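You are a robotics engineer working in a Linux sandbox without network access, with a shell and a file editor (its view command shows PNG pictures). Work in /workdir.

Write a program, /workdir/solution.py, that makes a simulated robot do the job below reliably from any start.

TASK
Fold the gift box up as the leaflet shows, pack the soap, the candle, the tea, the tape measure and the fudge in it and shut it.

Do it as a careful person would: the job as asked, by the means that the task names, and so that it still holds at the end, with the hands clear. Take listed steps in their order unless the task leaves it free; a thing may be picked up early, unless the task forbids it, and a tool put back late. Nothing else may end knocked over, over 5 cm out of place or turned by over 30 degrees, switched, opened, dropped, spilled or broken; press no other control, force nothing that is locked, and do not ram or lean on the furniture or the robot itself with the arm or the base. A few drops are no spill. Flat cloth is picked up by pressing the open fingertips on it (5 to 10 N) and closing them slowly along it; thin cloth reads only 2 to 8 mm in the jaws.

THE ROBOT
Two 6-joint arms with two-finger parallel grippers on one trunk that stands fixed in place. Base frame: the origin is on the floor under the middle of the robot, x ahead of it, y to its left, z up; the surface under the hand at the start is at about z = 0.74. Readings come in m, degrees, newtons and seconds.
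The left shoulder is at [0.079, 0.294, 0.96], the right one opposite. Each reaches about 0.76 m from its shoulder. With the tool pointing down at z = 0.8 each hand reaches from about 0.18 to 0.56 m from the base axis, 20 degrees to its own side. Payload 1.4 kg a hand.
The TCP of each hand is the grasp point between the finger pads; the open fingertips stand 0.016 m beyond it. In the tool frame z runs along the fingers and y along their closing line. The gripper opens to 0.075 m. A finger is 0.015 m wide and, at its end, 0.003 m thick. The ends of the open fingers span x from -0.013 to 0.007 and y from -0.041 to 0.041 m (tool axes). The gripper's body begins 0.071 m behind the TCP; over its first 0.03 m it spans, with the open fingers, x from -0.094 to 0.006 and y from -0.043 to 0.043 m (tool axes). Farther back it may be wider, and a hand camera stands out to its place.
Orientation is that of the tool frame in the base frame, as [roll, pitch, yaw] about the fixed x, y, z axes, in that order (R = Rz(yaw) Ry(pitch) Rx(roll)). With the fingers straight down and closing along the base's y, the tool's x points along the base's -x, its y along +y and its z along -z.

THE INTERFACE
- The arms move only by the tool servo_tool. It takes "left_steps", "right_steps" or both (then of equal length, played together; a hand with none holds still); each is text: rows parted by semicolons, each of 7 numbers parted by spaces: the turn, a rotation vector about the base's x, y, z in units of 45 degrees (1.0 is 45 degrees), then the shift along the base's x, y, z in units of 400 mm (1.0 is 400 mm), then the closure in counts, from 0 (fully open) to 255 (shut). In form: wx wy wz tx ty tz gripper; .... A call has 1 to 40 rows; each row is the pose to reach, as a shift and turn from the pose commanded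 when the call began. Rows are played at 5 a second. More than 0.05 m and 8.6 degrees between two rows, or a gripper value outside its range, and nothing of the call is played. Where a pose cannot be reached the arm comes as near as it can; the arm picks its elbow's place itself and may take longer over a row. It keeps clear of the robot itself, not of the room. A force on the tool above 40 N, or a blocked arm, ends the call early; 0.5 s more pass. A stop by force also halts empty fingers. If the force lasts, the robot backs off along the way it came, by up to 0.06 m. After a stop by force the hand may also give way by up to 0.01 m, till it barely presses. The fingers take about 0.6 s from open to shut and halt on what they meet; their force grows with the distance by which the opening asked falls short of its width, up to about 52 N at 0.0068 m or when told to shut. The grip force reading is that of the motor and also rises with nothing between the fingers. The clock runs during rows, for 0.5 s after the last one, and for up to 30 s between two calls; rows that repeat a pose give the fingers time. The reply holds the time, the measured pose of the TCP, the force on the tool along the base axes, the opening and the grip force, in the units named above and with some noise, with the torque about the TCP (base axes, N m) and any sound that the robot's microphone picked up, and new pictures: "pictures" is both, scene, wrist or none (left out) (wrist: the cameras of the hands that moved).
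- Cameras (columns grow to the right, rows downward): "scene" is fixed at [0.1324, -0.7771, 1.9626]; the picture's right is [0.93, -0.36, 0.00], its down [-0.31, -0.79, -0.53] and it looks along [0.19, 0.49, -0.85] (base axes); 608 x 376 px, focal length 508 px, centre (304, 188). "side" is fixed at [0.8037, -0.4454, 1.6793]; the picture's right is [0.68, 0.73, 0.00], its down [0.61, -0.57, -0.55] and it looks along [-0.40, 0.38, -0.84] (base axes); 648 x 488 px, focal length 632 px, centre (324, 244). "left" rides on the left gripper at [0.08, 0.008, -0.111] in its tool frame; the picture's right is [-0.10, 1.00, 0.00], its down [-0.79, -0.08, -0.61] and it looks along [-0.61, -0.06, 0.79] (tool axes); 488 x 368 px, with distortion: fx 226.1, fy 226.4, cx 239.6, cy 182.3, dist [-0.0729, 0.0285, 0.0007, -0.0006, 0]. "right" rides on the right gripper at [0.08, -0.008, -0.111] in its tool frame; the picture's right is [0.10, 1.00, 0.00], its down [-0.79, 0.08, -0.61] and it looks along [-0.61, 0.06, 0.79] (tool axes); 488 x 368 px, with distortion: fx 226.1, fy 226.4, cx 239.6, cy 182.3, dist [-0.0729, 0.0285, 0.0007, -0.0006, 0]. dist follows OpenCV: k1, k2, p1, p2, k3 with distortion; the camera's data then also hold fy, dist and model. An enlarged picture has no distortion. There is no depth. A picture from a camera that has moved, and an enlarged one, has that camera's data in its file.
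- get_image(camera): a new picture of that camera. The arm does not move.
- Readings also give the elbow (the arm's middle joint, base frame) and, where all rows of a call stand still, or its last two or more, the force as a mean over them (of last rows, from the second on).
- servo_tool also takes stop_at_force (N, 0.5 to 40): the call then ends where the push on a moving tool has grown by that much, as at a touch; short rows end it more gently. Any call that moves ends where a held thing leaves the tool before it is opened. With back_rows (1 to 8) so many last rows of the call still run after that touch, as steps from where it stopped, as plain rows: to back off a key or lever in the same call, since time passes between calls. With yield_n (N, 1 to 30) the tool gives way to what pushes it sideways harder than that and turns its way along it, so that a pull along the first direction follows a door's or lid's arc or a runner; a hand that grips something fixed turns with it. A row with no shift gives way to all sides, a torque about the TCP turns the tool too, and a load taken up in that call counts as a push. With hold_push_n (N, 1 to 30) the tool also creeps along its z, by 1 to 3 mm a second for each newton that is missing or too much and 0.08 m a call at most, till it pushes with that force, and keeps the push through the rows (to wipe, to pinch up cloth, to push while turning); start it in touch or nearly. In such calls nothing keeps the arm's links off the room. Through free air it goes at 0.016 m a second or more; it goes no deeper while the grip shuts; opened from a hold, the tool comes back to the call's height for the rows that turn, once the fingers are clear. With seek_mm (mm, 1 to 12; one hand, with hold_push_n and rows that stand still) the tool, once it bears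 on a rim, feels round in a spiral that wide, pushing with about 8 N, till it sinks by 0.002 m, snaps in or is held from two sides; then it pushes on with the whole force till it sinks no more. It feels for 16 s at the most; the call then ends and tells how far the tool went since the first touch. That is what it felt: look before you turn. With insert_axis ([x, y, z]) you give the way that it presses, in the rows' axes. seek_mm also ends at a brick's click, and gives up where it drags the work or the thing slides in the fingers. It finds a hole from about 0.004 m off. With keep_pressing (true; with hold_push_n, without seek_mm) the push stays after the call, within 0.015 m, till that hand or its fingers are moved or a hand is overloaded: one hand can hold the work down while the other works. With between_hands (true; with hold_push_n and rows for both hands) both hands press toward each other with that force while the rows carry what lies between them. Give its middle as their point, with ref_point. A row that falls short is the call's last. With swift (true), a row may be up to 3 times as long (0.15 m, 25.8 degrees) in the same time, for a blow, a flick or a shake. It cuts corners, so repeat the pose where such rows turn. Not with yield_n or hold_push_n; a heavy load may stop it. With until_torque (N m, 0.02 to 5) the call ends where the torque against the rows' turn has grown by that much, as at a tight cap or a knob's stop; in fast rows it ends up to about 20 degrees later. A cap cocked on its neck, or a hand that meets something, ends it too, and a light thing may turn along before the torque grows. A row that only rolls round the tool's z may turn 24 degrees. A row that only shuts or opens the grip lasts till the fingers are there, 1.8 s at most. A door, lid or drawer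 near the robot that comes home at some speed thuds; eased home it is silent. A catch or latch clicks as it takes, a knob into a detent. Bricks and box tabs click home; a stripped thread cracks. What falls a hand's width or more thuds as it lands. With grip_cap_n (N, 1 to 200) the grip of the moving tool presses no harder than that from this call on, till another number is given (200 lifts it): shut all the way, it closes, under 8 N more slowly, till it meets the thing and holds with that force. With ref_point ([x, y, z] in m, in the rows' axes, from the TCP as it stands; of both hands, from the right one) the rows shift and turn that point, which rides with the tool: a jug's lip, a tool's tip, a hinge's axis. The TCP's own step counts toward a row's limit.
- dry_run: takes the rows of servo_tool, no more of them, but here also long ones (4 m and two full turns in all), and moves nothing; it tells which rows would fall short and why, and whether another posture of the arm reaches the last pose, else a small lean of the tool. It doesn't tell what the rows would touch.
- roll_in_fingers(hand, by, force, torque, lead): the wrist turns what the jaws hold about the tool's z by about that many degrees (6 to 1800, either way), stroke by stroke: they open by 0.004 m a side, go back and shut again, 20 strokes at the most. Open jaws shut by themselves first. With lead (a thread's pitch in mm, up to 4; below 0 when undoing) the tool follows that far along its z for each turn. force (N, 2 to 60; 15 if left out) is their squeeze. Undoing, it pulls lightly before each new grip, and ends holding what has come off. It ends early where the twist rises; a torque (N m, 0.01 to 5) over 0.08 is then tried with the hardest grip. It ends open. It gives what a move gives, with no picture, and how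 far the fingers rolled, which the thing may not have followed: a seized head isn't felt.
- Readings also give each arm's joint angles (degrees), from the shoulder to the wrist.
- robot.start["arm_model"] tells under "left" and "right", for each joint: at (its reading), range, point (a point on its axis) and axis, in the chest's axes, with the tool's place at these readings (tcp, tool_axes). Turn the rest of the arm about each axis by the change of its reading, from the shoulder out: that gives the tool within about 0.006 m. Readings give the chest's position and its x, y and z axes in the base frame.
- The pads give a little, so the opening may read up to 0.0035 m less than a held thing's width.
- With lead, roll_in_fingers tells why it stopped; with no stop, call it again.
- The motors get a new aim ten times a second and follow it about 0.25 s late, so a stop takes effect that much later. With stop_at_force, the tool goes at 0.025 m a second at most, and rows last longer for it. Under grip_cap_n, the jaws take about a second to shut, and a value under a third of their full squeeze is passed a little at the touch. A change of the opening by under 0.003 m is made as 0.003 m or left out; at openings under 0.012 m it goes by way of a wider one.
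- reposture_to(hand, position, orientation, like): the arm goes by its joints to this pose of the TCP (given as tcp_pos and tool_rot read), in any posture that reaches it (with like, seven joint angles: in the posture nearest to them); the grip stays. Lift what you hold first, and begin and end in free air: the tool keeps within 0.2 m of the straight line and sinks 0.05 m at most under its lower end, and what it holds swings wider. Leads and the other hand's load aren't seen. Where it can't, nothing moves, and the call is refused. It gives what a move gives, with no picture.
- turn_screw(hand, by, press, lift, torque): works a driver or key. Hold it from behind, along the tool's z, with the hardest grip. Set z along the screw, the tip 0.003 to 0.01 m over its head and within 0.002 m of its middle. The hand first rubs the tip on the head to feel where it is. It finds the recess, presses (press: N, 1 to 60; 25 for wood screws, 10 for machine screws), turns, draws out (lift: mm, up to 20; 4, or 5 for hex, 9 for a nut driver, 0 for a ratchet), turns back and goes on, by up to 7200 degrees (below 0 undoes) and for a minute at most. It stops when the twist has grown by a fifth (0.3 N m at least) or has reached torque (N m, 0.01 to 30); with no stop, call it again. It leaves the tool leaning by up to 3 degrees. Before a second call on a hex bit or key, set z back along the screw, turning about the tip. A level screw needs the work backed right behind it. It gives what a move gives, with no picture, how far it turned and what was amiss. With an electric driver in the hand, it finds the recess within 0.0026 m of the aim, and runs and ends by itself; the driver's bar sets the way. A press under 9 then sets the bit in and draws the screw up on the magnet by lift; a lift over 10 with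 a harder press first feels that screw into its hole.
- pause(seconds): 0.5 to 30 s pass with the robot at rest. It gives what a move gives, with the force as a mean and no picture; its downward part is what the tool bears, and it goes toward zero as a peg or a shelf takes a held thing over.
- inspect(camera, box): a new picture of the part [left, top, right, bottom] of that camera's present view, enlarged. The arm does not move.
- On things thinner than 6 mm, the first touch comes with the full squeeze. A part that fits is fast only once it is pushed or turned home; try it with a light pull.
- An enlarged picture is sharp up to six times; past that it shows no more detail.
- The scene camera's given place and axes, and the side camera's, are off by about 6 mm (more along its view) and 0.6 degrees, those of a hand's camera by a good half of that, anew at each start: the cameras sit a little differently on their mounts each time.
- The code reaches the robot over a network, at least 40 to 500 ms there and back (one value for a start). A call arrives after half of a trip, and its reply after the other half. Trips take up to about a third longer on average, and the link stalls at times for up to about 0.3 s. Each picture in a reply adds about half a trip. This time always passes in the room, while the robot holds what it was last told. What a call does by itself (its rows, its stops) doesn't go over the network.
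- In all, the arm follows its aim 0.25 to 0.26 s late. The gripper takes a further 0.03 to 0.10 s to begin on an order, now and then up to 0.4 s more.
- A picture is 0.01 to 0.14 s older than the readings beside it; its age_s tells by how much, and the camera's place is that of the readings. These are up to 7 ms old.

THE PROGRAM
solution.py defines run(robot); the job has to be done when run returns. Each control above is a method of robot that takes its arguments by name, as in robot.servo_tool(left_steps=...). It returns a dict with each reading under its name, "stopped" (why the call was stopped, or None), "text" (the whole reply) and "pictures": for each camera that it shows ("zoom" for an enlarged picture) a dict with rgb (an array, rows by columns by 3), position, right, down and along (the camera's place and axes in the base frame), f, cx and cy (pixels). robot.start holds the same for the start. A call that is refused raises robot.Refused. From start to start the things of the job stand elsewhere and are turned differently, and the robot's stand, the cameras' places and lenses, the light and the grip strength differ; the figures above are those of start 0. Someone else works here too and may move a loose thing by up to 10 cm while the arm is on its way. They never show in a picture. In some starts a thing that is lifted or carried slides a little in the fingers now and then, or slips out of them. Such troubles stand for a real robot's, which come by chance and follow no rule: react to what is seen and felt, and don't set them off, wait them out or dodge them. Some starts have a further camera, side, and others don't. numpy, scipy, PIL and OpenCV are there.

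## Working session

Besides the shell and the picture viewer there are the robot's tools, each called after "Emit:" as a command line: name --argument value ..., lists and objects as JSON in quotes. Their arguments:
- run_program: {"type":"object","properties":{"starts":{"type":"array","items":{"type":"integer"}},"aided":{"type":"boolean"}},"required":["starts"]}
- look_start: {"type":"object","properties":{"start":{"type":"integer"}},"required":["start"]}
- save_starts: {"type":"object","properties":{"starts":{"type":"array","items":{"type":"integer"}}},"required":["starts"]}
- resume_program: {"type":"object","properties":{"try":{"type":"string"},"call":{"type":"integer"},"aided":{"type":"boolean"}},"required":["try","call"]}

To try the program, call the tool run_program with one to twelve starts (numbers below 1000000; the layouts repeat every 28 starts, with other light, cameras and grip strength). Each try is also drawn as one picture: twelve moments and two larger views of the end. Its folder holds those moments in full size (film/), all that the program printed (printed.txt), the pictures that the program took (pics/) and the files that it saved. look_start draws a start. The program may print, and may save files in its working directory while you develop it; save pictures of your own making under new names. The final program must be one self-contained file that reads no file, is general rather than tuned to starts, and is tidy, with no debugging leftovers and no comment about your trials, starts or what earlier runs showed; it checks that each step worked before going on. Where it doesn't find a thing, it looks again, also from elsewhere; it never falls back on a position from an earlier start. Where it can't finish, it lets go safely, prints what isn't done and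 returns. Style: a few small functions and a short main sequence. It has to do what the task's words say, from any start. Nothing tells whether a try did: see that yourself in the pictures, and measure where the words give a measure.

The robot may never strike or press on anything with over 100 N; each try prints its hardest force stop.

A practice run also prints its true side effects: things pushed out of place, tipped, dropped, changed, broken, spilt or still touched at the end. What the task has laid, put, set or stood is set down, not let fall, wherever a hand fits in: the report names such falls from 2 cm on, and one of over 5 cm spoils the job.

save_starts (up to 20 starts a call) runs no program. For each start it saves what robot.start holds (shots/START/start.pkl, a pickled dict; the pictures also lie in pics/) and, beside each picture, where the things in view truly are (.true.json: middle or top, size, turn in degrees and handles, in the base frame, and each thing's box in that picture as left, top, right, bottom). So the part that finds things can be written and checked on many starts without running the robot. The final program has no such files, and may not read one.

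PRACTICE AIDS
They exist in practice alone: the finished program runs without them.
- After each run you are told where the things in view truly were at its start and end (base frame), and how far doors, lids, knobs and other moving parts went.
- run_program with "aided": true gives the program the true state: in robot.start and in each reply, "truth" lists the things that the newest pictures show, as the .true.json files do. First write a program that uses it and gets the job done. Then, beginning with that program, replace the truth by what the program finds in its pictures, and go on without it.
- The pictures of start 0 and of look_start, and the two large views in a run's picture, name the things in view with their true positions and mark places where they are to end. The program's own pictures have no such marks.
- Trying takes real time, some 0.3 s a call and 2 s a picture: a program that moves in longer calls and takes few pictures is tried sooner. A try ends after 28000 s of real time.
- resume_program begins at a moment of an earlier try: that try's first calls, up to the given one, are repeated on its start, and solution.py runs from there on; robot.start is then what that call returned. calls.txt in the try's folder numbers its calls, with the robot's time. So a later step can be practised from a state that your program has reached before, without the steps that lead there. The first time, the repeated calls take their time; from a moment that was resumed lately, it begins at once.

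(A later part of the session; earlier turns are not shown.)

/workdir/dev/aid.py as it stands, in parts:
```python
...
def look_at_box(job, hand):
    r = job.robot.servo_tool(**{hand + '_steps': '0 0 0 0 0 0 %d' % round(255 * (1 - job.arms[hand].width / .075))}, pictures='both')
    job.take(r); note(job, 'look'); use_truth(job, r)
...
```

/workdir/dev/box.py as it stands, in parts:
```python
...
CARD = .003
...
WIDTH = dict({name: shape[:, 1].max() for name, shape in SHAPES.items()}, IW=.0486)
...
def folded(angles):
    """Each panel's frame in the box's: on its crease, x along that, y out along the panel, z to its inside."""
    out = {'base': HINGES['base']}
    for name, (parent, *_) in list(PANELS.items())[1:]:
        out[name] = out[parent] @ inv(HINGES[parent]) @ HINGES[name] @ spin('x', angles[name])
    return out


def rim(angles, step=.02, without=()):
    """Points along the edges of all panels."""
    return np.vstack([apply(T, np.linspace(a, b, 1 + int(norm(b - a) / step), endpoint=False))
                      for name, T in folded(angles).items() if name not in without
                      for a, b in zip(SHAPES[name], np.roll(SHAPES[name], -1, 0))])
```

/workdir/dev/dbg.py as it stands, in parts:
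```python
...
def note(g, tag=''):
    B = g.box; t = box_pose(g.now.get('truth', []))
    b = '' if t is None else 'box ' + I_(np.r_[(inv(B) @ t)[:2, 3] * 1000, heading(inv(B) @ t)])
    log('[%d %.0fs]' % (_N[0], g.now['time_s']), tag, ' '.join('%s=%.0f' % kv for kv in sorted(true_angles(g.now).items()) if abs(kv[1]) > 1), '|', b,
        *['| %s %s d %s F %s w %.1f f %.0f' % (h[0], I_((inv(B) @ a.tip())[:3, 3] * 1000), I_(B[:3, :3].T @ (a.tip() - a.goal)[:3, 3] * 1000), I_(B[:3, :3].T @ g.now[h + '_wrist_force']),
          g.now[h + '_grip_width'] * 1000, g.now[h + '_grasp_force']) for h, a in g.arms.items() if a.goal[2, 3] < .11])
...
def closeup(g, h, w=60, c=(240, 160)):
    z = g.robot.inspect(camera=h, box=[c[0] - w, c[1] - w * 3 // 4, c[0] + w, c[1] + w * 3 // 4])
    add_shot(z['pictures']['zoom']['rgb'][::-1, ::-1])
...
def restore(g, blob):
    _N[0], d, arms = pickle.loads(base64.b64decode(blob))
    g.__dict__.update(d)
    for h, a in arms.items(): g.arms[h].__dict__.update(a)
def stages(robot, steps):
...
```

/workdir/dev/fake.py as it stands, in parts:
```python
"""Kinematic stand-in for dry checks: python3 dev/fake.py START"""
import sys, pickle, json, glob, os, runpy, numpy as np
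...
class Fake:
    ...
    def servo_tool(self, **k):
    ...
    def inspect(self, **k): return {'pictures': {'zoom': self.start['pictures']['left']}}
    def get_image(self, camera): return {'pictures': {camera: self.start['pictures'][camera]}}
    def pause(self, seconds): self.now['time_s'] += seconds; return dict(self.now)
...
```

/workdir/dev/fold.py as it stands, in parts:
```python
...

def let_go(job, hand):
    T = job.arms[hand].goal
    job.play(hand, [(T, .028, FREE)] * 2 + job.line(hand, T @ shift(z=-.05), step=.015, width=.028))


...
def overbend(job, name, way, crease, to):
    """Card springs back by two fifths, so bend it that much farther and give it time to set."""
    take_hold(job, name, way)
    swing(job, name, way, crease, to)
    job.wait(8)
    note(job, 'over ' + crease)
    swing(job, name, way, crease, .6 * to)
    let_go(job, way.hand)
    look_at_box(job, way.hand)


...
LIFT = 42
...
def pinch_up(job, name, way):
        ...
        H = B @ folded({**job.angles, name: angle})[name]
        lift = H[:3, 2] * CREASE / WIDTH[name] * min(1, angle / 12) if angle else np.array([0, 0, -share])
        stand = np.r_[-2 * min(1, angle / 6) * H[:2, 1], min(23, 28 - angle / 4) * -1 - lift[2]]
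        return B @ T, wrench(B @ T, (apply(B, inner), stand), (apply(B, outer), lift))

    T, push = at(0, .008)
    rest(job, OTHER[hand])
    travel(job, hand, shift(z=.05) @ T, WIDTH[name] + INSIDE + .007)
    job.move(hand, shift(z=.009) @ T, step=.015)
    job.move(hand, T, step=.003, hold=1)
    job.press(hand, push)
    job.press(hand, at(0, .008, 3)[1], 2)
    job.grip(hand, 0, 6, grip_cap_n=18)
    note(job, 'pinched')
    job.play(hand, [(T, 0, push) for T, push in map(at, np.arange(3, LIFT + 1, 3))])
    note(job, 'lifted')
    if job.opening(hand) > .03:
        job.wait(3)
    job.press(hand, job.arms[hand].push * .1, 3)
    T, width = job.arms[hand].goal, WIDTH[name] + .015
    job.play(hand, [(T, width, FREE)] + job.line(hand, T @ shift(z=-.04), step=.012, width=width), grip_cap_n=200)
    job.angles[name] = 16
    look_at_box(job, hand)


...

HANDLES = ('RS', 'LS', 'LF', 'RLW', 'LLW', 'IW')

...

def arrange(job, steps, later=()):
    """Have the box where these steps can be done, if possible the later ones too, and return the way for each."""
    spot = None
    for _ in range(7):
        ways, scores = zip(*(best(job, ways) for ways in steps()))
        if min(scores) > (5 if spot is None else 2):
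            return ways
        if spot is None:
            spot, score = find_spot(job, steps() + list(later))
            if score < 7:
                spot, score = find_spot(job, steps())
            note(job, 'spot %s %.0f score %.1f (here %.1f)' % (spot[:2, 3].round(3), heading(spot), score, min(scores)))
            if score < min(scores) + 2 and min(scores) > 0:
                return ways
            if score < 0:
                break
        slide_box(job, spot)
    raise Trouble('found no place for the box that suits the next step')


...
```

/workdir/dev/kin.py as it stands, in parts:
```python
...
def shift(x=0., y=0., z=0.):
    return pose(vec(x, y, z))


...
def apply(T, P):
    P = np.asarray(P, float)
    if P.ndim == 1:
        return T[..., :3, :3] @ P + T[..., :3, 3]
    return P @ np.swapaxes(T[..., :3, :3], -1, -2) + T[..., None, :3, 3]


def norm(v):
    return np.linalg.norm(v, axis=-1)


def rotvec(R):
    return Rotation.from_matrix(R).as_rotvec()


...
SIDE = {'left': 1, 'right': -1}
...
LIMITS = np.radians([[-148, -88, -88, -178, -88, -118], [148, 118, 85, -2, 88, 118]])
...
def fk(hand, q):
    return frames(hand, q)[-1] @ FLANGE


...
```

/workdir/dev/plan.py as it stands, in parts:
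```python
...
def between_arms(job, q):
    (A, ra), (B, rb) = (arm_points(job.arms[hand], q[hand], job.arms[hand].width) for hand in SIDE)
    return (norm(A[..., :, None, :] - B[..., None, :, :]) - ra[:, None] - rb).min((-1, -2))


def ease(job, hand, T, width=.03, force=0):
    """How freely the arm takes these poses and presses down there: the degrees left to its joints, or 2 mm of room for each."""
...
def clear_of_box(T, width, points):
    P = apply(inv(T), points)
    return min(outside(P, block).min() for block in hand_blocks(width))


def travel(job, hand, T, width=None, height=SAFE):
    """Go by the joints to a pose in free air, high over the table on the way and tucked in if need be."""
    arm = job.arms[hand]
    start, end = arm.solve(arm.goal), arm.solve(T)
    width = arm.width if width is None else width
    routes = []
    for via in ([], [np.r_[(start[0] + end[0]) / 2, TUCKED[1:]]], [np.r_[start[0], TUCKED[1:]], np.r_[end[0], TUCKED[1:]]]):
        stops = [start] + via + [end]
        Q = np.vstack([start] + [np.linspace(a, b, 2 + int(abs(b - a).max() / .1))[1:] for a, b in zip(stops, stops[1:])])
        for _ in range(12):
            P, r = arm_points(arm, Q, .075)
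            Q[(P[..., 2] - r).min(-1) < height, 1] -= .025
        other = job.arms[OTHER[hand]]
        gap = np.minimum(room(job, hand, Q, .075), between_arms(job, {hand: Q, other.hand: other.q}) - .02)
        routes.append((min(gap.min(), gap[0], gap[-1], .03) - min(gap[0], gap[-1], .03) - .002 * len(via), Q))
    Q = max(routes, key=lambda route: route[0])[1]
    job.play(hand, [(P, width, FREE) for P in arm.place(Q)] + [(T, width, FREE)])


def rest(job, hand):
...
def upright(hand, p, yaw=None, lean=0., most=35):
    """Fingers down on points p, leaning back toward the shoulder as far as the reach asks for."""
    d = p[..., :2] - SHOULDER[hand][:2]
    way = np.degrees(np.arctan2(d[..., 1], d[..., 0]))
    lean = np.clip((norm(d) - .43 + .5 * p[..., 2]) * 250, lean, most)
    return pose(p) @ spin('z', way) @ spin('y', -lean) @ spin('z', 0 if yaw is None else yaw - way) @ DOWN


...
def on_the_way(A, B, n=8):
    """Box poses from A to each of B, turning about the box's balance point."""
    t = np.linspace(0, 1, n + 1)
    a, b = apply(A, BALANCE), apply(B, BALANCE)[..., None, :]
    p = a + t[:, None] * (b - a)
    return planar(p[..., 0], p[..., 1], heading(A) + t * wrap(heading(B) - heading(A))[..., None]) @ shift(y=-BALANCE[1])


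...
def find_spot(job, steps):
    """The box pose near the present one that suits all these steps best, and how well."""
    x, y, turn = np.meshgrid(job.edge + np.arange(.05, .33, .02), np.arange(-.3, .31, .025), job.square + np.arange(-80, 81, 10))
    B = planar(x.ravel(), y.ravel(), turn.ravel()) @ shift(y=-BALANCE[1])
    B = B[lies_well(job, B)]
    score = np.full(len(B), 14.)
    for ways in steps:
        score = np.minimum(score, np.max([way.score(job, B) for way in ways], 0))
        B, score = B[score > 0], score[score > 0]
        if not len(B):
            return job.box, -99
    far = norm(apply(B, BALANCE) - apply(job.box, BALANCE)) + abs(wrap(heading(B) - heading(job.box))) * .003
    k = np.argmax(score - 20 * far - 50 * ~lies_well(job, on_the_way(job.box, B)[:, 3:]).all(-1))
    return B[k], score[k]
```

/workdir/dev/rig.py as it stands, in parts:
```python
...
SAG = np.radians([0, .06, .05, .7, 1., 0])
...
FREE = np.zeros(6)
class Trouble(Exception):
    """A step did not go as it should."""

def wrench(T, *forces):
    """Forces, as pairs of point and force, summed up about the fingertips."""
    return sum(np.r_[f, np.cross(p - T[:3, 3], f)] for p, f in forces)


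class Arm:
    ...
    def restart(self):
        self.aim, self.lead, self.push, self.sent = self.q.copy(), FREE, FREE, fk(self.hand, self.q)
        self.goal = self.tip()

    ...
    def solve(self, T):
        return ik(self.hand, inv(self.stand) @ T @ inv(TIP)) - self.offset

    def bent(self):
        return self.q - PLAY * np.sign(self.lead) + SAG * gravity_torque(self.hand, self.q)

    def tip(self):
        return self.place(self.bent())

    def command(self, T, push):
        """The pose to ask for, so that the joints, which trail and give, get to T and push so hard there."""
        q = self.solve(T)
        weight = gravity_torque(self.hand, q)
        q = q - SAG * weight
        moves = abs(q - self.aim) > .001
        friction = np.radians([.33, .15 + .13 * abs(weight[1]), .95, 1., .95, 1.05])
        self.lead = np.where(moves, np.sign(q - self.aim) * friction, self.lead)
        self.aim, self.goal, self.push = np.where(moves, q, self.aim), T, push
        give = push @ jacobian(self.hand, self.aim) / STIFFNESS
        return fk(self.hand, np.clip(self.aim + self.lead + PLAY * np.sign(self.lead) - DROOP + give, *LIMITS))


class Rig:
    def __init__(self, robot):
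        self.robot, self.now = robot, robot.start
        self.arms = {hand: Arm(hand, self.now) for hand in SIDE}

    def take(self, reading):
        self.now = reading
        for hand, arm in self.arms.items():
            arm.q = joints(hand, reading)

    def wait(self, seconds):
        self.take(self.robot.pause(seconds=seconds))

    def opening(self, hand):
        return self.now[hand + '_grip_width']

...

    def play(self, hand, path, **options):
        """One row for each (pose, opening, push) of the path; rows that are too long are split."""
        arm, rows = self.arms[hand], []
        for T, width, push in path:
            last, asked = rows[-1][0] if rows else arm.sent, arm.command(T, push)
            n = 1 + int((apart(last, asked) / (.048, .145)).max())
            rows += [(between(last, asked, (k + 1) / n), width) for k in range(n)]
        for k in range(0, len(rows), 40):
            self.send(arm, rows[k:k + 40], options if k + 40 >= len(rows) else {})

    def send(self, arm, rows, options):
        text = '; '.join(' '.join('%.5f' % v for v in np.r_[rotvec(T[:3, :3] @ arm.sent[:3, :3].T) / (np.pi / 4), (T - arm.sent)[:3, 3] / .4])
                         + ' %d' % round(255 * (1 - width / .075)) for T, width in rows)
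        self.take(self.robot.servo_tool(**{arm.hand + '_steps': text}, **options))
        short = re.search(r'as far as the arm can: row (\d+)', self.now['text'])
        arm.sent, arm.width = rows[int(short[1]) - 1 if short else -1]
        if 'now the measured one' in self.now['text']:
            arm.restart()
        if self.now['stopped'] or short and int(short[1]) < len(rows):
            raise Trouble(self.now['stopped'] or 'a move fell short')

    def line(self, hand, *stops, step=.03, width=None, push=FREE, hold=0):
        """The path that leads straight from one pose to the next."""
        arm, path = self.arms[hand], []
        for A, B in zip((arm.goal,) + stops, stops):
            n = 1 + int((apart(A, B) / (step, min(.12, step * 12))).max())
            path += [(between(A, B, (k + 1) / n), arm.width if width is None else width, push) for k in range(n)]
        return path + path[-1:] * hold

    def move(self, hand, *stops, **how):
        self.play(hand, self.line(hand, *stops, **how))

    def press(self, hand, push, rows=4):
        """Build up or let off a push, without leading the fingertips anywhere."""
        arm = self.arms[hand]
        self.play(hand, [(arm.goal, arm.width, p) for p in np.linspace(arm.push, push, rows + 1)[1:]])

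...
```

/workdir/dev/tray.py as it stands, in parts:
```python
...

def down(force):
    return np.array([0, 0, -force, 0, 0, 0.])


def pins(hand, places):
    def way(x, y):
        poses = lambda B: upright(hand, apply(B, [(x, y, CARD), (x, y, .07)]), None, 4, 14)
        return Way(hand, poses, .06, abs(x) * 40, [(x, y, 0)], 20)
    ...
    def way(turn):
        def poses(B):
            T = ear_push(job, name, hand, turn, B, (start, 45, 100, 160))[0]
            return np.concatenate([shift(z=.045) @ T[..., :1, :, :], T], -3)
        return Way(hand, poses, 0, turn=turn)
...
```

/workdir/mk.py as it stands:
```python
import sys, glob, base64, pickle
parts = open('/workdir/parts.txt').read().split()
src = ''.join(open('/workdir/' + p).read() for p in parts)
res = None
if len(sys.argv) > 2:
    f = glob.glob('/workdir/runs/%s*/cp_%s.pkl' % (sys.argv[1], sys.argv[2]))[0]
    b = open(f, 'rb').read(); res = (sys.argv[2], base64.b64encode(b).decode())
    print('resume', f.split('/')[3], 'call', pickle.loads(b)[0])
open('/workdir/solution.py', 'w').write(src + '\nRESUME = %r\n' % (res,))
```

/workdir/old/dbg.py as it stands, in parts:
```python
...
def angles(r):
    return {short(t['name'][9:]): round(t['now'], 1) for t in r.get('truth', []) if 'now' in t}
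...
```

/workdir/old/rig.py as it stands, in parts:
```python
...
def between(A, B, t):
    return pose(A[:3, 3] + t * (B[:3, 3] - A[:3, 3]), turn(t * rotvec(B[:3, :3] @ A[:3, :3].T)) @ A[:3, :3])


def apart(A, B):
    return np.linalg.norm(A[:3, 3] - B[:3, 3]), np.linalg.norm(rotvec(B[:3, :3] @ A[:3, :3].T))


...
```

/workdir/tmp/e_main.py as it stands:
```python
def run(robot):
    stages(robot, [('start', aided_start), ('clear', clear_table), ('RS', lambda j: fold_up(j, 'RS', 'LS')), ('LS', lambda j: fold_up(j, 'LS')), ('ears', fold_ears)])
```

```bash
cd /workdir && cat > tmp/fr.py <<'EOF'
import pickle, glob, numpy as np
np.set_printoptions(precision=2, suppress=True, linewidth=170)
for f in sorted(glob.glob('/workdir/runs/*/fr.pkl')):
    D = pickle.load(open(f, 'rb')); print(f)
    for h in ('left', 'right'):
        d = [x for x in D if x[0] == h and x[1] == 'all']
        c, q, aim, lead, g = (np.array([x[i] for x in d]) for i in range(2, 7))
        e = np.degrees(c - q); s = np.sign(lead)
        fit = np.array([np.linalg.lstsq(np.c_[s[:, j], np.ones(len(s))], e[:, j], rcond=None)[0] for j in range(6)])
        res = e - s * fit[:, 0] - fit[:, 1]
        print(' ', h, 'fric', fit[:, 0], 'bias', fit[:, 1], 'res', res.std(0))
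    for tag in ('travel', 'down', 'slow', 'all'):
        d = [x for x in D if x[1] == tag]
        c, q, aim, lead, g = (np.array([x[i] for x in d]) for i in range(2, 7))
        e = np.degrees(q - aim) * np.sign(lead)
        print('   ', tag, 'over mean', e.mean(0), 'std', e.std(0))
EOF
python3 tmp/fr.py
```

```text
/workdir/runs/034_start1/fr.pkl
  left fric [0.38 0.99 0.96 0.67 0.85 0.57] bias [-0.07  0.03 -0.24  0.04 -0.01  0.  ] res [0.12 0.2  0.14 0.15 0.18 0.16]
  right fric [0.36 0.96 0.86 0.95 0.63 0.7 ] bias [-0.04 -0.03 -0.14 -0.24  0.04 -0.03] res [0.1  0.13 0.13 0.11 0.18 0.09]
    travel over mean [ 0.1   0.01 -0.1   0.25  0.31  0.16] std [0.13 0.12 0.16 0.17 0.27 0.12]
    down over mean [ 0.18  0.03 -0.17 -0.94  0.52  0.63] std [0.14 0.15 0.16 0.25 0.21 0.15]
    slow over mean [ 0.21  0.01 -0.2   0.06  0.54  0.68] std [0.11 0.12 0.19 0.23 0.22 0.13]
    all over mean [ 0.11 -0.02  0.05  0.28  0.33  0.56] std [0.12 0.16 0.17 0.22 0.21 0.15]
/workdir/runs/034_start2/fr.pkl
  left fric [0.48 0.93 0.94 0.79 0.85 0.69] bias [ 0.11  0.04 -0.09 -0.12 -0.06 -0.09] res [0.1  0.28 0.22 0.21 0.19 0.09]
  right fric [0.5  0.97 0.95 0.66 0.75 0.43] bias [-0.01 -0.06 -0.27  0.05 -0.03 -0.04] res [0.17 0.21 0.19 0.22 0.16 0.22]
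    travel over mean [0.11 0.16 0.03 0.27 0.21 0.26] std [0.15 0.28 0.38 0.45 0.26 0.22]
    down over mean [ 0.17 -0.14  0.04 -0.76  0.44  0.75] std [0.12 0.23 0.38 0.49 0.15 0.18]
    slow over mean [ 0.19 -0.04 -0.08  0.15  0.46  0.76] std [0.11 0.25 0.26 0.26 0.15 0.17]
    all over mean [-0.    0.01  0.01  0.34  0.26  0.65] std [0.16 0.26 0.24 0.23 0.19 0.22]
/workdir/runs/034_start3/fr.pkl
  left fric [0.39 1.05 1.04 0.65 0.92 0.63] bias [ 0.05  0.05 -0.17 -0.05 -0.01 -0.07] res [0.12 0.2  0.17 0.27 0.22 0.13]
  right fric [0.42 0.95 0.94 0.64 0.77 0.7 ] bias [ 0.03 -0.02 -0.2  -0.1   0.05 -0.06] res [0.1  0.25 0.17 0.18 0.13 0.1 ]
    travel over mean [ 0.13 -0.03 -0.02  0.35  0.22  0.2 ] std [0.11 0.24 0.48 0.42 0.24 0.21]
    down over mean [ 0.19 -0.   -0.21 -0.8   0.45  0.73] std [0.11 0.22 0.26 0.18 0.18 0.15]
    slow over mean [ 0.23 -0.08 -0.15  0.19  0.46  0.77] std [0.11 0.14 0.15 0.21 0.18 0.14]
    all over mean [ 0.08 -0.04 -0.03  0.44  0.23  0.54] std [0.12 0.16 0.19 0.24 0.2  0.14]
/workdir/runs/034_start8/fr.pkl
  left fric [0.51 0.88 0.97 0.82 0.86 0.71] bias [ 0.09 -0.04 -0.11 -0.14  0.01 -0.13] res [0.16 0.22 0.27 0.26 0.16 0.17]
  right fric [0.48 0.95 0.98 0.89 0.73 0.73] bias [ 0.12 -0.1  -0.24 -0.07 -0.06 -0.  ] res [0.16 0.25 0.26 0.23 0.17 0.16]
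    travel over mean [0.09 0.07 0.09 0.23 0.27 0.27] std [0.21 0.23 0.19 0.27 0.24 0.21]
    down over mean [ 0.23  0.15 -0.18 -0.69  0.43  0.7 ] std [0.19 0.28 0.34 0.32 0.2  0.18]
    slow over mean [ 0.26  0.03 -0.06  0.23  0.45  0.72] std [0.14 0.2  0.21 0.19 0.19 0.17]
    all over mean [-0.02  0.06 -0.03  0.24  0.26  0.49] std [0.19 0.17 0.28 0.27 0.18 0.19]
```

```bash
cd /workdir && python3 - <<'EOF'
s = open('dev/rig.py').read()
s = s.replace("np.radians([.33, .15 + .13 * abs(weight[1]), .95, 1., .95, 1.05])", "np.radians([.26, .15 + .13 * abs(weight[1]), .95, .75, .62, .48])")
s = s.replace("self.aim, self.lead, self.push, self.sent = self.q.copy(), FREE, FREE, fk(self.hand, self.q)",
              "self.aim, self.sent = self.q.copy(), fk(self.hand, self.q)\n        self.lead = self.push = self.trim = FREE")
s = s.replace("        q = q - SAG * weight\n", "        q = q - SAG * weight + self.trim\n")
s = s.replace('''    def press(self, hand''', '''    def settle(self, hand):
        """In free air, take out what the joints still lack of the goal."""
        arm = self.arms[hand]
        for _ in range(2):
            if (apart(arm.tip(), arm.goal) < (.0012, .012)).all():
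                break
            lack = arm.solve(arm.goal) - arm.bent()
            arm.trim = arm.trim + np.where(abs(lack) > .0015, np.clip(lack, -.02, .02), 0)
            self.play(hand, [(arm.goal, arm.width, FREE)] * 2)

    def press(self, hand''')
open('dev/rig.py', 'w').write(s)
s = open('dev/plan.py').read()
s = s.replace("    Q = max(routes, key=lambda route: route[0])[1]\n", "    Q = max(routes, key=lambda route: route[0])[1]\n    arm.trim = FREE\n")
open('dev/plan.py', 'w').write(s)
s = open('dev/fold.py').read()
s = s.replace("""    job.move(hand, shift(z=.009) @ T, step=.015)
    job.move(hand, T, step=.003, hold=1)
    job.press(hand, push)
""", """    job.move(hand, shift(z=.009) @ T, step=.012)
    note(job, 'above')
    job.settle(hand)
    note(job, 'settled')
    job.move(hand, T, step=.003, hold=1)
    note(job, 'landed')
    job.press(hand, push)
    note(job, 'pressed'); closeup(job, hand, 80)
""")
a, b = s.index("    job.play(hand, [(T, 0, push) for T, push in map(at"), s.index("    job.angles[name] = 16")
s = s[:a] + """    try:
        if job.opening(hand) > WIDTH[name] - .004:
            job.play(hand, [(T, 0, push) for T, push in map(at, np.arange(3, LIFT + 1, 3))])
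            job.angles[name] = 17
            note(job, 'lifted')
            job.wait(2)
    except Trouble:
        pass
    back_off(job, hand, WIDTH[name] + .012)
""" + s[b + len("    job.angles[name] = 16\n"):]
s = s.replace('''def let_go(job, hand):
    T = job.arms[hand].goal
    job.play(hand, [(T, .028, FREE)] * 2 + job.line(hand, T @ shift(z=-.05), step=.015, width=.028))
''', '''def back_off(job, hand, width, by=.05):
    """Let off any push, open the jaws so far and draw them back."""
    arm = job.arms[hand]
    easing = [(arm.goal, width, arm.push * part) for part in (.5, .2, 0)]
    job.play(hand, easing + job.line(hand, arm.goal @ shift(z=-by), step=.015, width=width), grip_cap_n=200)
''')
s = s.replace("let_go(job, way.hand)", "back_off(job, way.hand, .028)")
open('dev/fold.py', 'w').write(s)
s = open('dev/dbg.py').read()
s = s.replace("for h, a in arms.items(): g.arms[h].__dict__.update(a)", "for h, a in arms.items(): g.arms[h].__dict__.update(a)")
open('dev/dbg.py', 'w').write(s)
EOF
cp tmp/e_main.py tmp/e.py; python3 mk.py 028 clear
```

```text
resume 028_start8 call 49
```

Emit:
resume_program --try "runs/028_start8" --call 49 --aided true

```text
start 8: the program ran to its end; ended at 184 s after 28 calls; force stops 0; side effects: none; picture: runs/035_start8/film.png
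truly, at the start (base frame, m): gift box middle [0.424, 0.001, 0.741], turned -173.0 degrees; soap middle [0.319, 0.248, 0.75], turned 177.0 degrees; gift box inside top [0.424, -0.001, 0.743], turned -173.0 degrees; candle middle [0.412, 0.268, 0.75], turned 73.0 degrees; tea middle [0.542, 0.242, 0.75], turned -84.0 degrees; tape measure middle [0.35, -0.38, 0.749], turned 42.0 degrees; fudge middle [0.391, -0.501, 0.75], turned 57.0 degrees; gift box right lid wing middle [0.353, -0.241, 0.741], turned to 0.0 degrees (shut 90.0, open 0.0); gift box right back ear middle [0.329, -0.128, 0.741], turned to 0.0 degrees (shut 90.0, open 0.0); gift box lid middle [0.453, -0.224, 0.741], turned to 0.0 degrees (shut 90.0, open 0.0); gift box back wall middle [0.439, -0.114, 0.741], turned to -0.0 degrees (shut 90.0, open 0.0); gift box right side middle [0.313, -0.013, 0.741], turned to 0.0 degrees (shut 90.0, open 0.0); gift box lid flap middle [0.467, -0.33, 0.741], turned to 0.0 degrees (shut 90.0, open 0.0); gift box left lid wing middle [0.554, -0.214, 0.741], turned to 0.0 degrees (shut 90.0, open 0.0); gift box left back ear middle [0.549, -0.099, 0.741], turned to 0.0 degrees (shut 90.0, open 0.0); gift box left side middle [0.534, 0.016, 0.741], turned to 0.0 degrees (shut 90.0, open 0.0)
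truly, at the end (base frame, m): gift box middle [0.432, 0.063, 0.742], turned 165.0 degrees; soap middle [0.402, 0.567, 0.75], turned -150.0 degrees; gift box inside top [0.431, 0.061, 0.743], turned 165.0 degrees; candle middle [0.313, 0.562, 0.75], turned 29.0 degrees; tea middle [0.493, 0.563, 0.75], turned 31.0 degrees; tape measure middle [0.47, -0.558, 0.749], turned -31.0 degrees; fudge middle [0.391, -0.501, 0.75], turned 57.0 degrees; gift box lid flap middle [0.345, -0.258, 0.748], turned to 18.7 degrees (shut 90.0, open 0.0); gift box lid middle [0.372, -0.157, 0.741], turned to 0.0 degrees (shut 90.0, open 0.0); gift box left lid wing middle [0.469, -0.186, 0.742], turned to 0.5 degrees (shut 90.0, open 0.0); gift box right lid wing middle [0.274, -0.134, 0.742], turned to 0.4 degrees (shut 90.0, open 0.0); gift box back wall middle [0.401, -0.05, 0.742], turned to -0.0 degrees (shut 90.0, open 0.0); gift box left back ear middle [0.509, -0.078, 0.742], turned to 0.0 degrees (shut 90.0, open 0.0); gift box right back ear middle [0.294, -0.02, 0.742], turned to 0.0 degrees (shut 90.0, open 0.0); gift box left side middle [0.539, 0.034, 0.742], turned to 0.8 degrees (shut 90.0, open 0.0); gift box right side middle [0.324, 0.092, 0.742], turned to 0.0 degrees (shut 90.0, open 0.0)
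truly, parts that move: gift box right lid wing turns from 90 (shut) to 0 (open) degrees: 0 at the start, 0 to 0.4 on the way, 0.4 at the end; gift box right back ear turns from 90 (shut) to 0 (open) degrees: 0 at the start, 0 to 0 on the way, 0 at the end; gift box lid turns from 90 (shut) to 0 (open) degrees: 0 at the start, 0 to 0.7 on the way, 0 at the end; gift box back wall turns from 90 (shut) to 0 (open) degrees: -0 at the start, -0.2 to -0 on the way, -0 at the end; gift box right side turns from 90 (shut) to 0 (open) degrees: 0 at the start, 0 to 0 on the way, 0 at the end; gift box lid flap turns from 90 (shut) to 0 (open) degrees: 0 at the start, 0 to 40.3 on the way, 18.7 at the end; gift box left lid wing turns from 90 (shut) to 0 (open) degrees: 0 at the start, 0 to 0.5 on the way, 0.5 at the end; gift box left back ear turns from 90 (shut) to 0 (open) degrees: 0 at the start, 0 to 0 on the way, 0 at the end
```

```bash
cd /workdir && cat $(ls -d runs/*|tail -1)/out.txt; ls -d runs/*|tail -1
```

```text
[49 116s] spot [0.446 0.111] 100 score 14.0 (here -99.0)  | box 0,0,-0 | l -132,-543,68 d 2,-1,2 F 1,0,-2 w 74.9 f 0
[52 131s] above  | box 0,0,-0 | r 3,327,10 d 3,-6,-0 F -1,0,1 w 57.6 f 0
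[54 133s] settled  | box 0,0,-0 | r 5,333,10 d 5,0,-0 F -3,1,-1 w 57.6 f 0
[55 135s] landed  | box 0,0,-0 | r 6,333,0 d 6,0,-1 F 1,0,4 w 57.6 f 0
[56 136s] pressed  | box 0,0,-0 | r 6,333,-5 d 6,1,-7 F -1,-0,24 w 57.3 f 0
[59 144s] pinched  | box 0,2,-0 | r 6,334,-5 d 6,1,-7 F -1,1,25 w 50.2 f 15
[60 148s] lifted LF=40 | box 0,0,-0 | r 6,324,9 d 6,-4,-6 F 1,6,16 w 38.7 f 5
[63 153s] look LF=17 | box -0,-2,-0 | r 0,300,57 d 0,1,1 F -0,1,-1 w 52.8 f 0
[67 164s] hold LF LF=30 | box -3,-10,-0 | r -26,328,11 d 4,-3,-1 F 3,-1,2 w 2.2 f 53
[70 170s] look LF=19 | box 3,-10,1 | r -21,371,41 d -4,-1,3 F 0,-0,-1 w 28.2 f 0
[74 179s] hold LF LF=32 | box -0,-4,-0 | r -28,331,12 d 2,0,-1 F -0,1,2 w 2.2 f 55
[77 184s] look LF=19 | box 6,-7,1 | r -33,372,41 d -3,-2,2 F 0,-0,-1 w 28.2 f 0
TROUBLE no hold to slide the box by
[77 184s]  LF=19 | box 0,0,-0 | r -31,379,41 d -3,-2,2 F 0,-0,-1 w 28.2 f 0
runs/035_start8
```

```bash
cd /workdir && python3 - <<'EOF'
s = open('dev/rig.py').read()
a, b = s.index("    def play(self"), s.index("    def line(self")
s = s[:a] + '''    def play(self, hand, path, **options):
        self.play_together({hand: path}, **options)

    def play_together(self, paths, **options):
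        """One row for each (pose, opening, push) of the paths; rows that are too long are split."""
        arms = [self.arms[hand] for hand in paths]
        rows, last = [], [arm.sent for arm in arms]
        for steps in zip(*paths.values()):
            asked = [arm.command(T, push) for arm, (T, _, push) in zip(arms, steps)]
            n = 1 + int(np.max([apart(A, B) / (.048, .145) for A, B in zip(last, asked)]))
            rows += [[(between(A, B, (k + 1) / n), step[1]) for A, B, step in zip(last, asked, steps)] for k in range(n)]
            last = asked
        for k in range(0, len(rows), 40):
            self.send(dict(zip(arms, zip(*rows[k:k + 40]))), options if k + 40 >= len(rows) else {})

    def send(self, rows, options):
        steps = {arm.hand + '_steps': '; '.join(arm.row(*row) for row in rows[arm]) for arm in rows}
        self.take(self.robot.servo_tool(**steps, **options))
        short = re.search(r'as far as the arm can: row (\\d+)', self.now['text'])
        for arm, own in rows.items():
            arm.sent, arm.width = own[int(short[1]) - 1 if short else -1]
            if 'now the measured one' in self.now['text']:
                arm.restart()
        if self.now['stopped'] or short and int(short[1]) < len(own):
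            raise Trouble(self.now['stopped'] or 'a move fell short')

''' + s[b:]
s = s.replace('''*LIMITS))

''', '''*LIMITS))

    def row(self, T, width):
        step = np.r_[rotvec(T[:3, :3] @ self.sent[:3, :3].T) / (np.pi / 4), (T - self.sent)[:3, 3] / .4]
        return ' '.join('%.5f' % v for v in step) + ' %d' % round(255 * (1 - width / .075))

''', 1)
s = s.replace('''def wrench(T''', '''def down(force):
    return np.array([0, 0, -force, 0, 0, 0.])


def wrench(T''')
open('dev/rig.py', 'w').write(s)
s = open('dev/tray.py').read()
s = s.replace('''def down(force):
    return np.array([0, 0, -force, 0, 0, 0.])


''', '')
open('dev/tray.py', 'w').write(s)

s = open('dev/fold.py').read()
a, b = s.index("HANDLES = "), s.index("def arrange")
s = s[:a] + '''PRESS_POINTS = ([('base', x, y) for x in (-.04, 0, .04) for y in (-.045, 0, .045)]
                + [('LID', x, y) for x in (-.04, 0, .04) for y in (.03, .085, .13)]
                + [(name, x, .025) for name in ('FW', 'IW', 'LF') for x in (-.045, .045)])


def press_points(job):
    """Points of the box that lie flat on the table, in its frame."""
    frames = folded(job.angles)
    return np.array([apply(frames[name], (x, y, CARD / 2)) for name, x, y in PRESS_POINTS if frames[name][2, 2] > .998])


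def plan_drag(job, path):
    """A point for each hand to press on, and how many poses of the path they can lead the box through."""
    points = press_points(job)
    P = apply(path, points)
    raised = rim(job.angles)
    raised = raised[raised[:, 2] > .012]
    able, q = {}, {}
    for hand, arm in job.arms.items():
        T = upright(hand, P, most=40)
        q[hand] = arm.solve(T)
        able[hand] = np.minimum(ease(job, hand, T, 0, 12), ease(job, hand, shift(z=.06) @ T, 0)) - 99 * (P[..., 0] < job.edge + .02)
        if len(raised):
            able[hand] -= 99 * np.array([[clear_of_box(tip, 0, apply(B, raised)) < .008 for tip in tips] for B, tips in zip(path, T)])
    gap = between_arms(job, {'left': q['left'][:, :, None], 'right': q['right'][:, None]})
    score = np.minimum(np.minimum(able['left'][:, :, None], able['right'][:, None]), (gap - .03) / .003)
    span = norm(points[:, None] - points)
    score = np.minimum.accumulate(score - 99 * (span < .15))
    n = (score > 1).sum(0)
    i, j = np.unravel_index(np.argmax(10 * n + .5 * np.where(score > 1, score, 10).min(0).clip(0, 10) + 12 * span.clip(0, .3)), n.shape)
    return {'left': points[i], 'right': points[j]}, n[i, j]


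def drag(job, tracks, force=11):
    """Press shut fingertips on something flat and lead them along their tracks: they grip it better than the table does."""
    poses = {hand: upright(hand, P, most=40) for hand, P in tracks.items()}
    for hand in sorted(poses, key=lambda hand: apart(job.arms[hand].goal, poses[hand][0])[0]):
        travel(job, hand, shift(z=.07) @ poses[hand][0], 0)
        job.move(hand, shift(z=.008) @ poses[hand][0], step=.02)
    paths = {}
    for hand, T in poses.items():
        way = np.gradient(tracks[hand], axis=0)
        pulls = np.c_[.45 * force * way / (norm(way)[:, None] + .0005), 0 * way]
        paths[hand] = ([(T[0], 0, down(force) * part) for part in (0, 0, .5, 1, 1)]
                       + [(P, 0, down(force) + pull) for P, pull in zip(T, pulls)]
                       + [(T[-1], 0, down(force) * part) for part in (1, 1, .5, 0)]
                       + [(shift(z=z) @ T[-1], 0, FREE) for z in (.01, .03, .05, .07)])
    job.play_together(paths)


def slide_box(job, spot):
    """Slide the box toward the spot with both hands, as far as one hold goes."""
    path = on_the_way(job.box, spot, 10)
    points, n = plan_drag(job, path)
    note(job, 'drag %d/11 by %s' % (n, points))
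    if n < 2:
        raise Trouble('no hold to slide the box by')
    for hand in SIDE:
        rest(job, hand)
    far = max(norm(apply(path[n - 1], p) - apply(path[0], p)) for p in points.values())
    path = on_the_way(job.box, path[n - 1], 3 + int(far / .008))
    drag(job, {hand: apply(path, p) for hand, p in points.items()})
    job.box = path[-1]
    look_at_box(job, 'left')


''' + s[b:]
s = s.replace("""    note(job, 'above')
    job.settle(hand)
    note(job, 'settled')
""", "    job.settle(hand)\n").replace("    note(job, 'landed')\n", "").replace("; closeup(job, hand, 80)", "")
open('dev/fold.py', 'w').write(s)
s = open('dev/plan.py').read()
s = s.replace("score = np.full(len(B), 14.)", "score = np.full(len(B), 12.)")
open('dev/plan.py', 'w').write(s)
s = open('dev/fake.py').read()
s = s.replace("def get_image", "def dry_run(self, **k): return {'text': 'every row is in reach'}\n    def get_image")
open('dev/fake.py', 'w').write(s)
EOF
python3 mk.py; time python3 dev/fake.py 8 | tail; cut -c1-150 /tmp/fk/out.txt | grep -v -e look -e picked
```

```text
ok 146
CHECKPOINT start 0
CHECKPOINT clear 42
[42 89s] spot [0.446 0.111] 100 score 12.0 (here -99.0)  |  | l -150,-537,75 d 4,-3,11 F -0,1,-0 w 75.0 f 0
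[42 89s] drag 11/11 by {'left': array([ 0.045 , -0.1724,  0.003 ]), 'right': array([-0.04  ,  0.1707,  0.003 ])}  |  | l -150,-537,75 d 4,-3,11 F -0,1
[57 144s] pressed  |  | l 149,57,-48 d 39,57,-49 F -1,-0,-0 w 66.2 f 0
[59 147s] pinched  |  | l 156,59,-48 d 46,59,-49 F -1,-0,-0 w 50.0 f 0
[60 151s] lifted  |  | l 65,4,-44 d -40,4,-62 F -1,-0,-0 w 3.0 f 0
[67 167s] hold RS  |  | l 110,6,11 d -1,6,-6 F -1,-0,-0 w 3.0 f 0
[69 180s] over RS  |  | l 64,3,9 d 2,3,-8 F -1,-0,-0 w 3.0 f 0
CHECKPOINT RS 72
[72 187s] spot [ 0.443 -0.004] 110 score 12.0 (here -99.0)  |  | l 90,29,76 d 3,4,2 F -1,-0,-0 w 27.9 f 0
[72 187s] drag 5/11 by {'left': array([ 0.045 , -0.1167,  0.003 ]), 'right': array([-0.04 ,  0.045,  0.003])}  |  | l 90,29,76 d 3,4,2 F -1,-0,-0 w 27
[86 234s] pressed  |  | r -146,133,-63 d -36,73,-65 F -1,1,-1 w 66.2 f 0
[88 237s] pinched  |  | r -153,135,-63 d -43,75,-65 F -1,1,-1 w 50.0 f 0
[89 241s] lifted  |  | r -65,78,-56 d 39,18,-74 F -1,1,-1 w 3.0 f 0
[92 246s] spot [0.443 0.046] 110 score 12.0 (here 2.2)  |  | r -72,73,48 d 2,4,-9 F -1,1,-1 w 61.2 f 0
[92 246s] drag 8/11 by {'left': array([ 0.045 , -0.1167,  0.003 ]), 'right': array([-0.04 ,  0.045,  0.003])}  |  | r -72,73,48 d 2,4,-9 F -1,1,-1 w 6
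[104 290s] hold LS  |  | r -110,27,25 d 1,-3,8 F -1,1,-1 w 3.0 f 0
[106 303s] over LS  |  | r -65,36,5 d -4,6,-11 F -1,1,-1 w 3.0 f 0
CHECKPOINT LS 109
[109 310s] pin at [(-0.03, 0.116, 0)]: [0.216 0.042]  |  | r -88,59,79 d -1,4,5 F -1,1,-1 w 27.9 f 0
[117 337s] over RFE  |  | l 80,-47,19 d 18,5,-8 F -1,0,-0 w 3.0 f 0 | r -49,158,-51 d -19,42,-54 F -1,1,-1 w 60.0 f 0
[123 361s] over LFE  |  | l -79,-48,45 d -14,3,18 F -1,0,-0 w 3.0 f 0 | r -49,158,-51 d -19,42,-54 F -1,1,-1 w 60.0 f 0
[127 368s] spot [0.459 0.081] 120 score 12.0 (here -99.0)  |  | l -52,-117,93 d -5,-6,21 F -1,0,-0 w 3.0 f 0 | r -26,109,83 d 4,-7,15 F -1,1,-1 w 60.0
[127 368s] drag 11/11 by {'left': array([ 0.045 , -0.1724,  0.003 ]), 'right': array([-0.04  ,  0.1707,  0.003 ])}  |  | l -52,-117,93 d -5,-6,21 F -1
[136 410s] pin at [(0.03, -0.116, 0)]: [-8.179  0.04 ]  |  | l 41,-178,94 d -4,-6,21 F -1,0,-0 w 3.0 f 0
[144 439s] over RBE  |  | l 84,-61,-76 d 54,55,-79 F -1,0,-0 w 60.0 f 0 | r 76,45,27 d 20,-9,0 F -1,1,-1 w 3.0 f 0
[150 461s] over LBE  |  | l 84,-61,-76 d 54,55,-79 F -1,0,-0 w 60.0 f 0 | r -65,45,22 d -16,-12,-5 F -1,1,-1 w 3.0 f 0
CHECKPOINT ears 154
real	0m19.591s
user	0m18.071s
sys	0m1.640s
```

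```bash
cd /workdir && python3 mk.py 028 clear
```

```text
resume 028_start8 call 49
```

Emit:
resume_program --try "runs/028_start8" --call 49 --aided true

```text
start 8: the program ran to its end; ended at 500 s after 110 calls; force stops 0; side effects: gift box back is still touched; picture: runs/036_start8/film.png
truly, at the start (base frame, m): gift box middle [0.424, 0.001, 0.741], turned -173.0 degrees; soap middle [0.319, 0.248, 0.75], turned 177.0 degrees; gift box inside top [0.424, -0.001, 0.743], turned -173.0 degrees; candle middle [0.412, 0.268, 0.75], turned 73.0 degrees; tea middle [0.542, 0.242, 0.75], turned -84.0 degrees; tape measure middle [0.35, -0.38, 0.749], turned 42.0 degrees; fudge middle [0.391, -0.501, 0.75], turned 57.0 degrees; gift box right lid wing middle [0.353, -0.241, 0.741], turned to 0.0 degrees (shut 90.0, open 0.0); gift box right back ear middle [0.329, -0.128, 0.741], turned to 0.0 degrees (shut 90.0, open 0.0); gift box lid middle [0.453, -0.224, 0.741], turned to 0.0 degrees (shut 90.0, open 0.0); gift box back wall middle [0.439, -0.114, 0.741], turned to -0.0 degrees (shut 90.0, open 0.0); gift box right side middle [0.313, -0.013, 0.741], turned to 0.0 degrees (shut 90.0, open 0.0); gift box lid flap middle [0.467, -0.33, 0.741], turned to 0.0 degrees (shut 90.0, open 0.0); gift box left lid wing middle [0.554, -0.214, 0.741], turned to 0.0 degrees (shut 90.0, open 0.0); gift box left back ear middle [0.549, -0.099, 0.741], turned to 0.0 degrees (shut 90.0, open 0.0); gift box left side middle [0.534, 0.016, 0.741], turned to 0.0 degrees (shut 90.0, open 0.0)
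truly, at the end (base frame, m): gift box middle [0.458, 0.033, 0.741], turned 111.0 degrees; soap middle [0.402, 0.567, 0.75], turned -150.0 degrees; gift box inside top [0.456, 0.032, 0.743], turned 111.0 degrees; candle middle [0.313, 0.562, 0.75], turned 29.0 degrees; tea middle [0.493, 0.563, 0.75], turned 31.0 degrees; tape measure middle [0.47, -0.558, 0.749], turned -31.0 degrees; fudge middle [0.391, -0.501, 0.75], turned 57.0 degrees; gift box back wall middle [0.349, -0.009, 0.741], turned to -0.0 degrees (shut 90.0, open 0.0); gift box left back ear middle [0.384, -0.096, 0.766], turned to -9.8 degrees (shut 90.0, open 0.0); gift box right front ear middle [0.512, 0.122, 0.772], turned to 100.6 degrees (shut 90.0, open 0.0); gift box front wall middle [0.566, 0.075, 0.742], turned to 0.0 degrees (shut 90.0, open 0.0); gift box wall top middle [0.592, 0.085, 0.742], turned to 1.1 degrees (shut 90.0, open 0.0); gift box lid middle [0.246, -0.05, 0.742], turned to 0.1 degrees (shut 90.0, open 0.0); gift box left front ear middle [0.6, -0.012, 0.766], turned to -9.5 degrees (shut 90.0, open 0.0); gift box inner wall middle [0.618, 0.094, 0.743], turned to 1.1 degrees (shut 90.0, open 0.0); gift box right back ear middle [0.315, 0.081, 0.764], turned to -10.8 degrees (shut 90.0, open 0.0)
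truly, parts that move: gift box right lid wing turns from 90 (shut) to 0 (open) degrees: 0 at the start, 0 to 0.6 on the way, 0.6 at the end; gift box right back ear turns from 90 (shut) to 0 (open) degrees: 0 at the start, -25.1 to 0.3 on the way, -10.8 at the end; gift box lid turns from 90 (shut) to 0 (open) degrees: 0 at the start, -0.5 to 0.1 on the way, 0.1 at the end; gift box back wall turns from 90 (shut) to 0 (open) degrees: -0 at the start, -0 to 0.4 on the way, -0 at the end; gift box right side turns from 90 (shut) to 0 (open) degrees: 0 at the start, 0 to 146.7 on the way, 77.8 at the end; gift box lid flap turns from 90 (shut) to 0 (open) degrees: 0 at the start, -0.2 to 0.7 on the way, -0.2 at the end; gift box left lid wing turns from 90 (shut) to 0 (open) degrees: 0 at the start, 0 to 0.8 on the way, 0.7 at the end; gift box left back ear turns from 90 (shut) to 0 (open) degrees: 0 at the start, -24 to 0.5 on the way, -9.8 at the end
```

```bash
cd /workdir && cat $(ls -d runs/*|tail -1)/out.txt; ls -d runs/*|tail -1
```

```text
[49 116s] spot [0.446 0.111] 100 score 12.0 (here -99.0)  | box 0,0,-0 | l -132,-543,68 d 2,-1,2 F 1,0,-2 w 74.9 f 0
[49 116s] drag 11/11 by {'left': array([ 0.045 , -0.1724,  0.003 ]), 'right': array([-0.04  ,  0.1707,  0.003 ])}  | box 0,0,-0 | l -132,-543,68 d 2,-1,2 F 1,0,-2 w 74.9 f 0
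[57 150s] look  | box 5,27,25 | l 47,-178,81 d 2,-5,8 F 1,-0,-0 w 0.0 f 42 | r -38,168,76 d 2,-3,3 F -1,0,-2 w 0.0 f 41
[57 150s] drag 11/11 by {'left': array([ 0.045 , -0.1724,  0.003 ]), 'right': array([-0.04  ,  0.1707,  0.003 ])}  | box 0,0,-0 | l -48,-203,81 d -0,-6,8 F 0,-1,-0 w 0.0 f 42 | r 20,146,76 d 0,-3,3 F -0,1,-2 w 0.0 f 41
[65 183s] look  | box 9,15,16 | l 48,-173,77 d 3,-1,4 F 1,1,-0 w 0.0 f 42 | r -39,169,75 d 1,-2,2 F 0,1,-1 w 0.0 f 41
[65 183s] drag 11/11 by {'left': array([ 0.045 , -0.1724,  0.0032]), 'right': array([-0.04  ,  0.1707,  0.003 ])}  | box 0,0,0 | l -15,-192,77 d 2,-2,4 F 1,1,-0 w 0.0 f 42 | r -4,162,75 d 0,-2,2 F 0,1,-1 w 0.0 f 41
[73 215s] look  | box 6,6,9 | l 48,-177,79 d 3,-5,6 F 1,0,-2 w 0.0 f 42 | r -43,167,75 d -3,-4,2 F -0,1,-1 w 0.0 f 41
[73 215s] drag 11/11 by {'left': array([ 0.045 , -0.1724,  0.003 ]), 'right': array([-0.04  ,  0.1707,  0.003 ])}  | box 0,0,0 | l 12,-188,79 d 2,-5,6 F 1,-0,-2 w 0.0 f 42 | r -24,166,75 d -4,-4,2 F -0,1,-1 w 0.0 f 41
[81 247s] look  | box 6,4,9 | l 49,-174,79 d 4,-2,6 F -1,-1,-1 w 0.0 f 42 | r -41,166,76 d -1,-5,3 F 1,-0,-1 w 0.0 f 42
[81 247s] drag 11/11 by {'left': array([ 0.045 , -0.1724,  0.003 ]), 'right': array([-0.04  ,  0.1707,  0.003 ])}  | box 0,0,0 | l 15,-183,79 d 4,-3,6 F -1,-1,-1 w 0.0 f 42 | r -21,167,76 d -2,-4,3 F 1,-0,-1 w 0.0 f 42
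[89 279s] look  | box 6,3,8 | l 47,-174,76 d 2,-2,3 F -1,-0,-0 w 0.0 f 41 | r -44,166,75 d -4,-5,2 F 0,0,-1 w 0.0 f 42
[89 279s] drag 11/11 by {'left': array([ 0.045 , -0.1724,  0.003 ]), 'right': array([-0.04  ,  0.1707,  0.003 ])}  | box 0,0,0 | l 16,-181,76 d 2,-2,3 F -1,-0,-0 w 0.0 f 41 | r -26,168,75 d -4,-4,2 F 1,0,-1 w 0.0 f 42
[97 310s] look  | box 6,2,7 | l 44,-175,77 d -1,-3,4 F 0,0,0 w 0.0 f 42 | r -42,165,75 d -2,-5,2 F 1,1,-1 w 0.0 f 42
[104 326s] pressed  | box 0,0,-0 | l 115,38,-2 d 5,8,-3 F -1,-1,26 w 66.2 f 0
[106 333s] pinched  | box 4,1,-0 | l 114,38,-2 d 4,8,-3 F 1,0,26 w 54.1 f 15
[107 337s] lifted RS=40 | box 3,1,-0 | l 104,35,15 d -0,5,-3 F 7,1,18 w 44.2 f 16
[110 342s] look RS=18 | box 2,0,-0 | l 73,37,60 d -1,-2,3 F 1,-0,-2 w 61.1 f 0
[114 355s] hold RS RS=31 | box -4,0,-0 | l 110,5,18 d -1,5,1 F 1,-0,2 w 2.2 f 48
[116 369s] over RS RBE=-25 RFE=-25 RS=147 | box -2,-4,1 | l 55,0,19 d -7,0,3 F 1,0,3 w 2.2 f 48
[119 375s] look RBE=-11 RFE=-11 RS=87 | box 8,-8,1 | l 87,25,75 d -1,0,1 F -0,-2,-1 w 28.2 f 0
CHECKPOINT RS 119
[119 375s] spot [ 0.443 -0.004] 110 score 12.0 (here -99.0) RBE=-11 RFE=-11 RS=87 | box 0,0,0 | l 79,31,75 d -1,0,1 F -1,-2,-1 w 28.2 f 0
[119 375s] drag 9/11 by {'left': array([ 0.045 , -0.1167,  0.0031]), 'right': array([-0.04  ,  0.1707,  0.0029])} RBE=-11 RFE=-11 RS=87 | box 0,0,0 | l 79,31,75 d -1,0,1 F -1,-2,-1 w 28.2 f 0
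[126 403s] look RFE=-11 RS=86 | box 17,-8,2 | l 45,-115,76 d -0,2,3 F 1,1,-2 w 0.0 f 40 | r -41,169,77 d -1,-2,4 F -0,0,-0 w 0.0 f 41
[133 418s] pressed RBE=-11 RS=86 | box 0,0,-0 | r -110,72,-4 d 0,12,-5 F -0,-2,25 w 65.9 f 0
[135 426s] pinched RBE=-11 RS=86 | box -4,1,-0 | r -110,72,-4 d 0,12,-5 F -0,-3,25 w 57.0 f 15
[136 430s] lifted LS=10 RBE=-11 RS=86 | box -4,1,-0 | r -92,68,8 d 12,8,-10 F -2,1,17 w 27.2 f 0
[139 435s] look LS=10 RBE=-11 RS=86 | box -4,1,-0 | r -77,71,60 d -2,2,3 F 0,0,-0 w 60.8 f 0
[143 446s] hold LS LS=29 RBE=-11 RS=86 | box 12,1,1 | r -112,1,23 d -1,1,6 F 0,-1,1 w 1.9 f 54
[145 460s] over LS LBE=-24 LFE=-24 LS=146 RBE=-11 RFE=-11 RS=86 | box -4,-6,-0 | r -57,-4,23 d 5,-4,6 F -1,0,4 w 1.9 f 54
[148 467s] look LBE=-10 LFE=-10 LS=86 RBE=-11 RS=86 | box -8,-9,-1 | r -89,24,76 d -2,-1,2 F -0,-2,-1 w 27.8 f 0
CHECKPOINT LS 148
[148 467s] pin at [(-0.03, 0.116, 0)]: [-0.714  0.039] LBE=-10 LFE=-10 LS=86 RBE=-11 RS=86 | box 0,0,0 | r -82,31,76 d -2,-1,2 F -0,-2,-1 w 27.8 f 0
[156 494s] over RFE LBE=-10 LS=86 RBE=-11 RFE=170 RS=78 WT=1 | box 0,0,0 | l 74,-52,25 d 11,0,-3 F 1,1,0 w 0.0 f 40 | r -29,121,-1 d 1,5,-4 F 0,-1,24 w 59.5 f 0
[158 498s] look IW=1 LBE=-10 RBE=-11 RFE=101 RS=78 WT=1 | box 0,0,0 | l 47,-106,76 d -1,1,4 F -0,1,-1 w 0.0 f 40 | r -29,121,-1 d 1,5,-4 F 0,-3,22 w 59.5 f 0
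  NOTE 159 left hand out of reach, approached as far as the arm can: row 8 (row 8: the arm would meet the other arm; short by 0.012 m and 6.0 degrees)
TROUBLE a move fell short
[159 500s]  IW=1 LBE=-10 LFE=-10 RBE=-11 RFE=101 WT=1 | box 0,0,0 | l -15,-105,87 d 122,2,17 F 2,2,0 w 0.0 f 41 | r -29,121,-1 d 1,5,-4 F 1,-3,24 w 59.5 f 0
runs/036_start8
```

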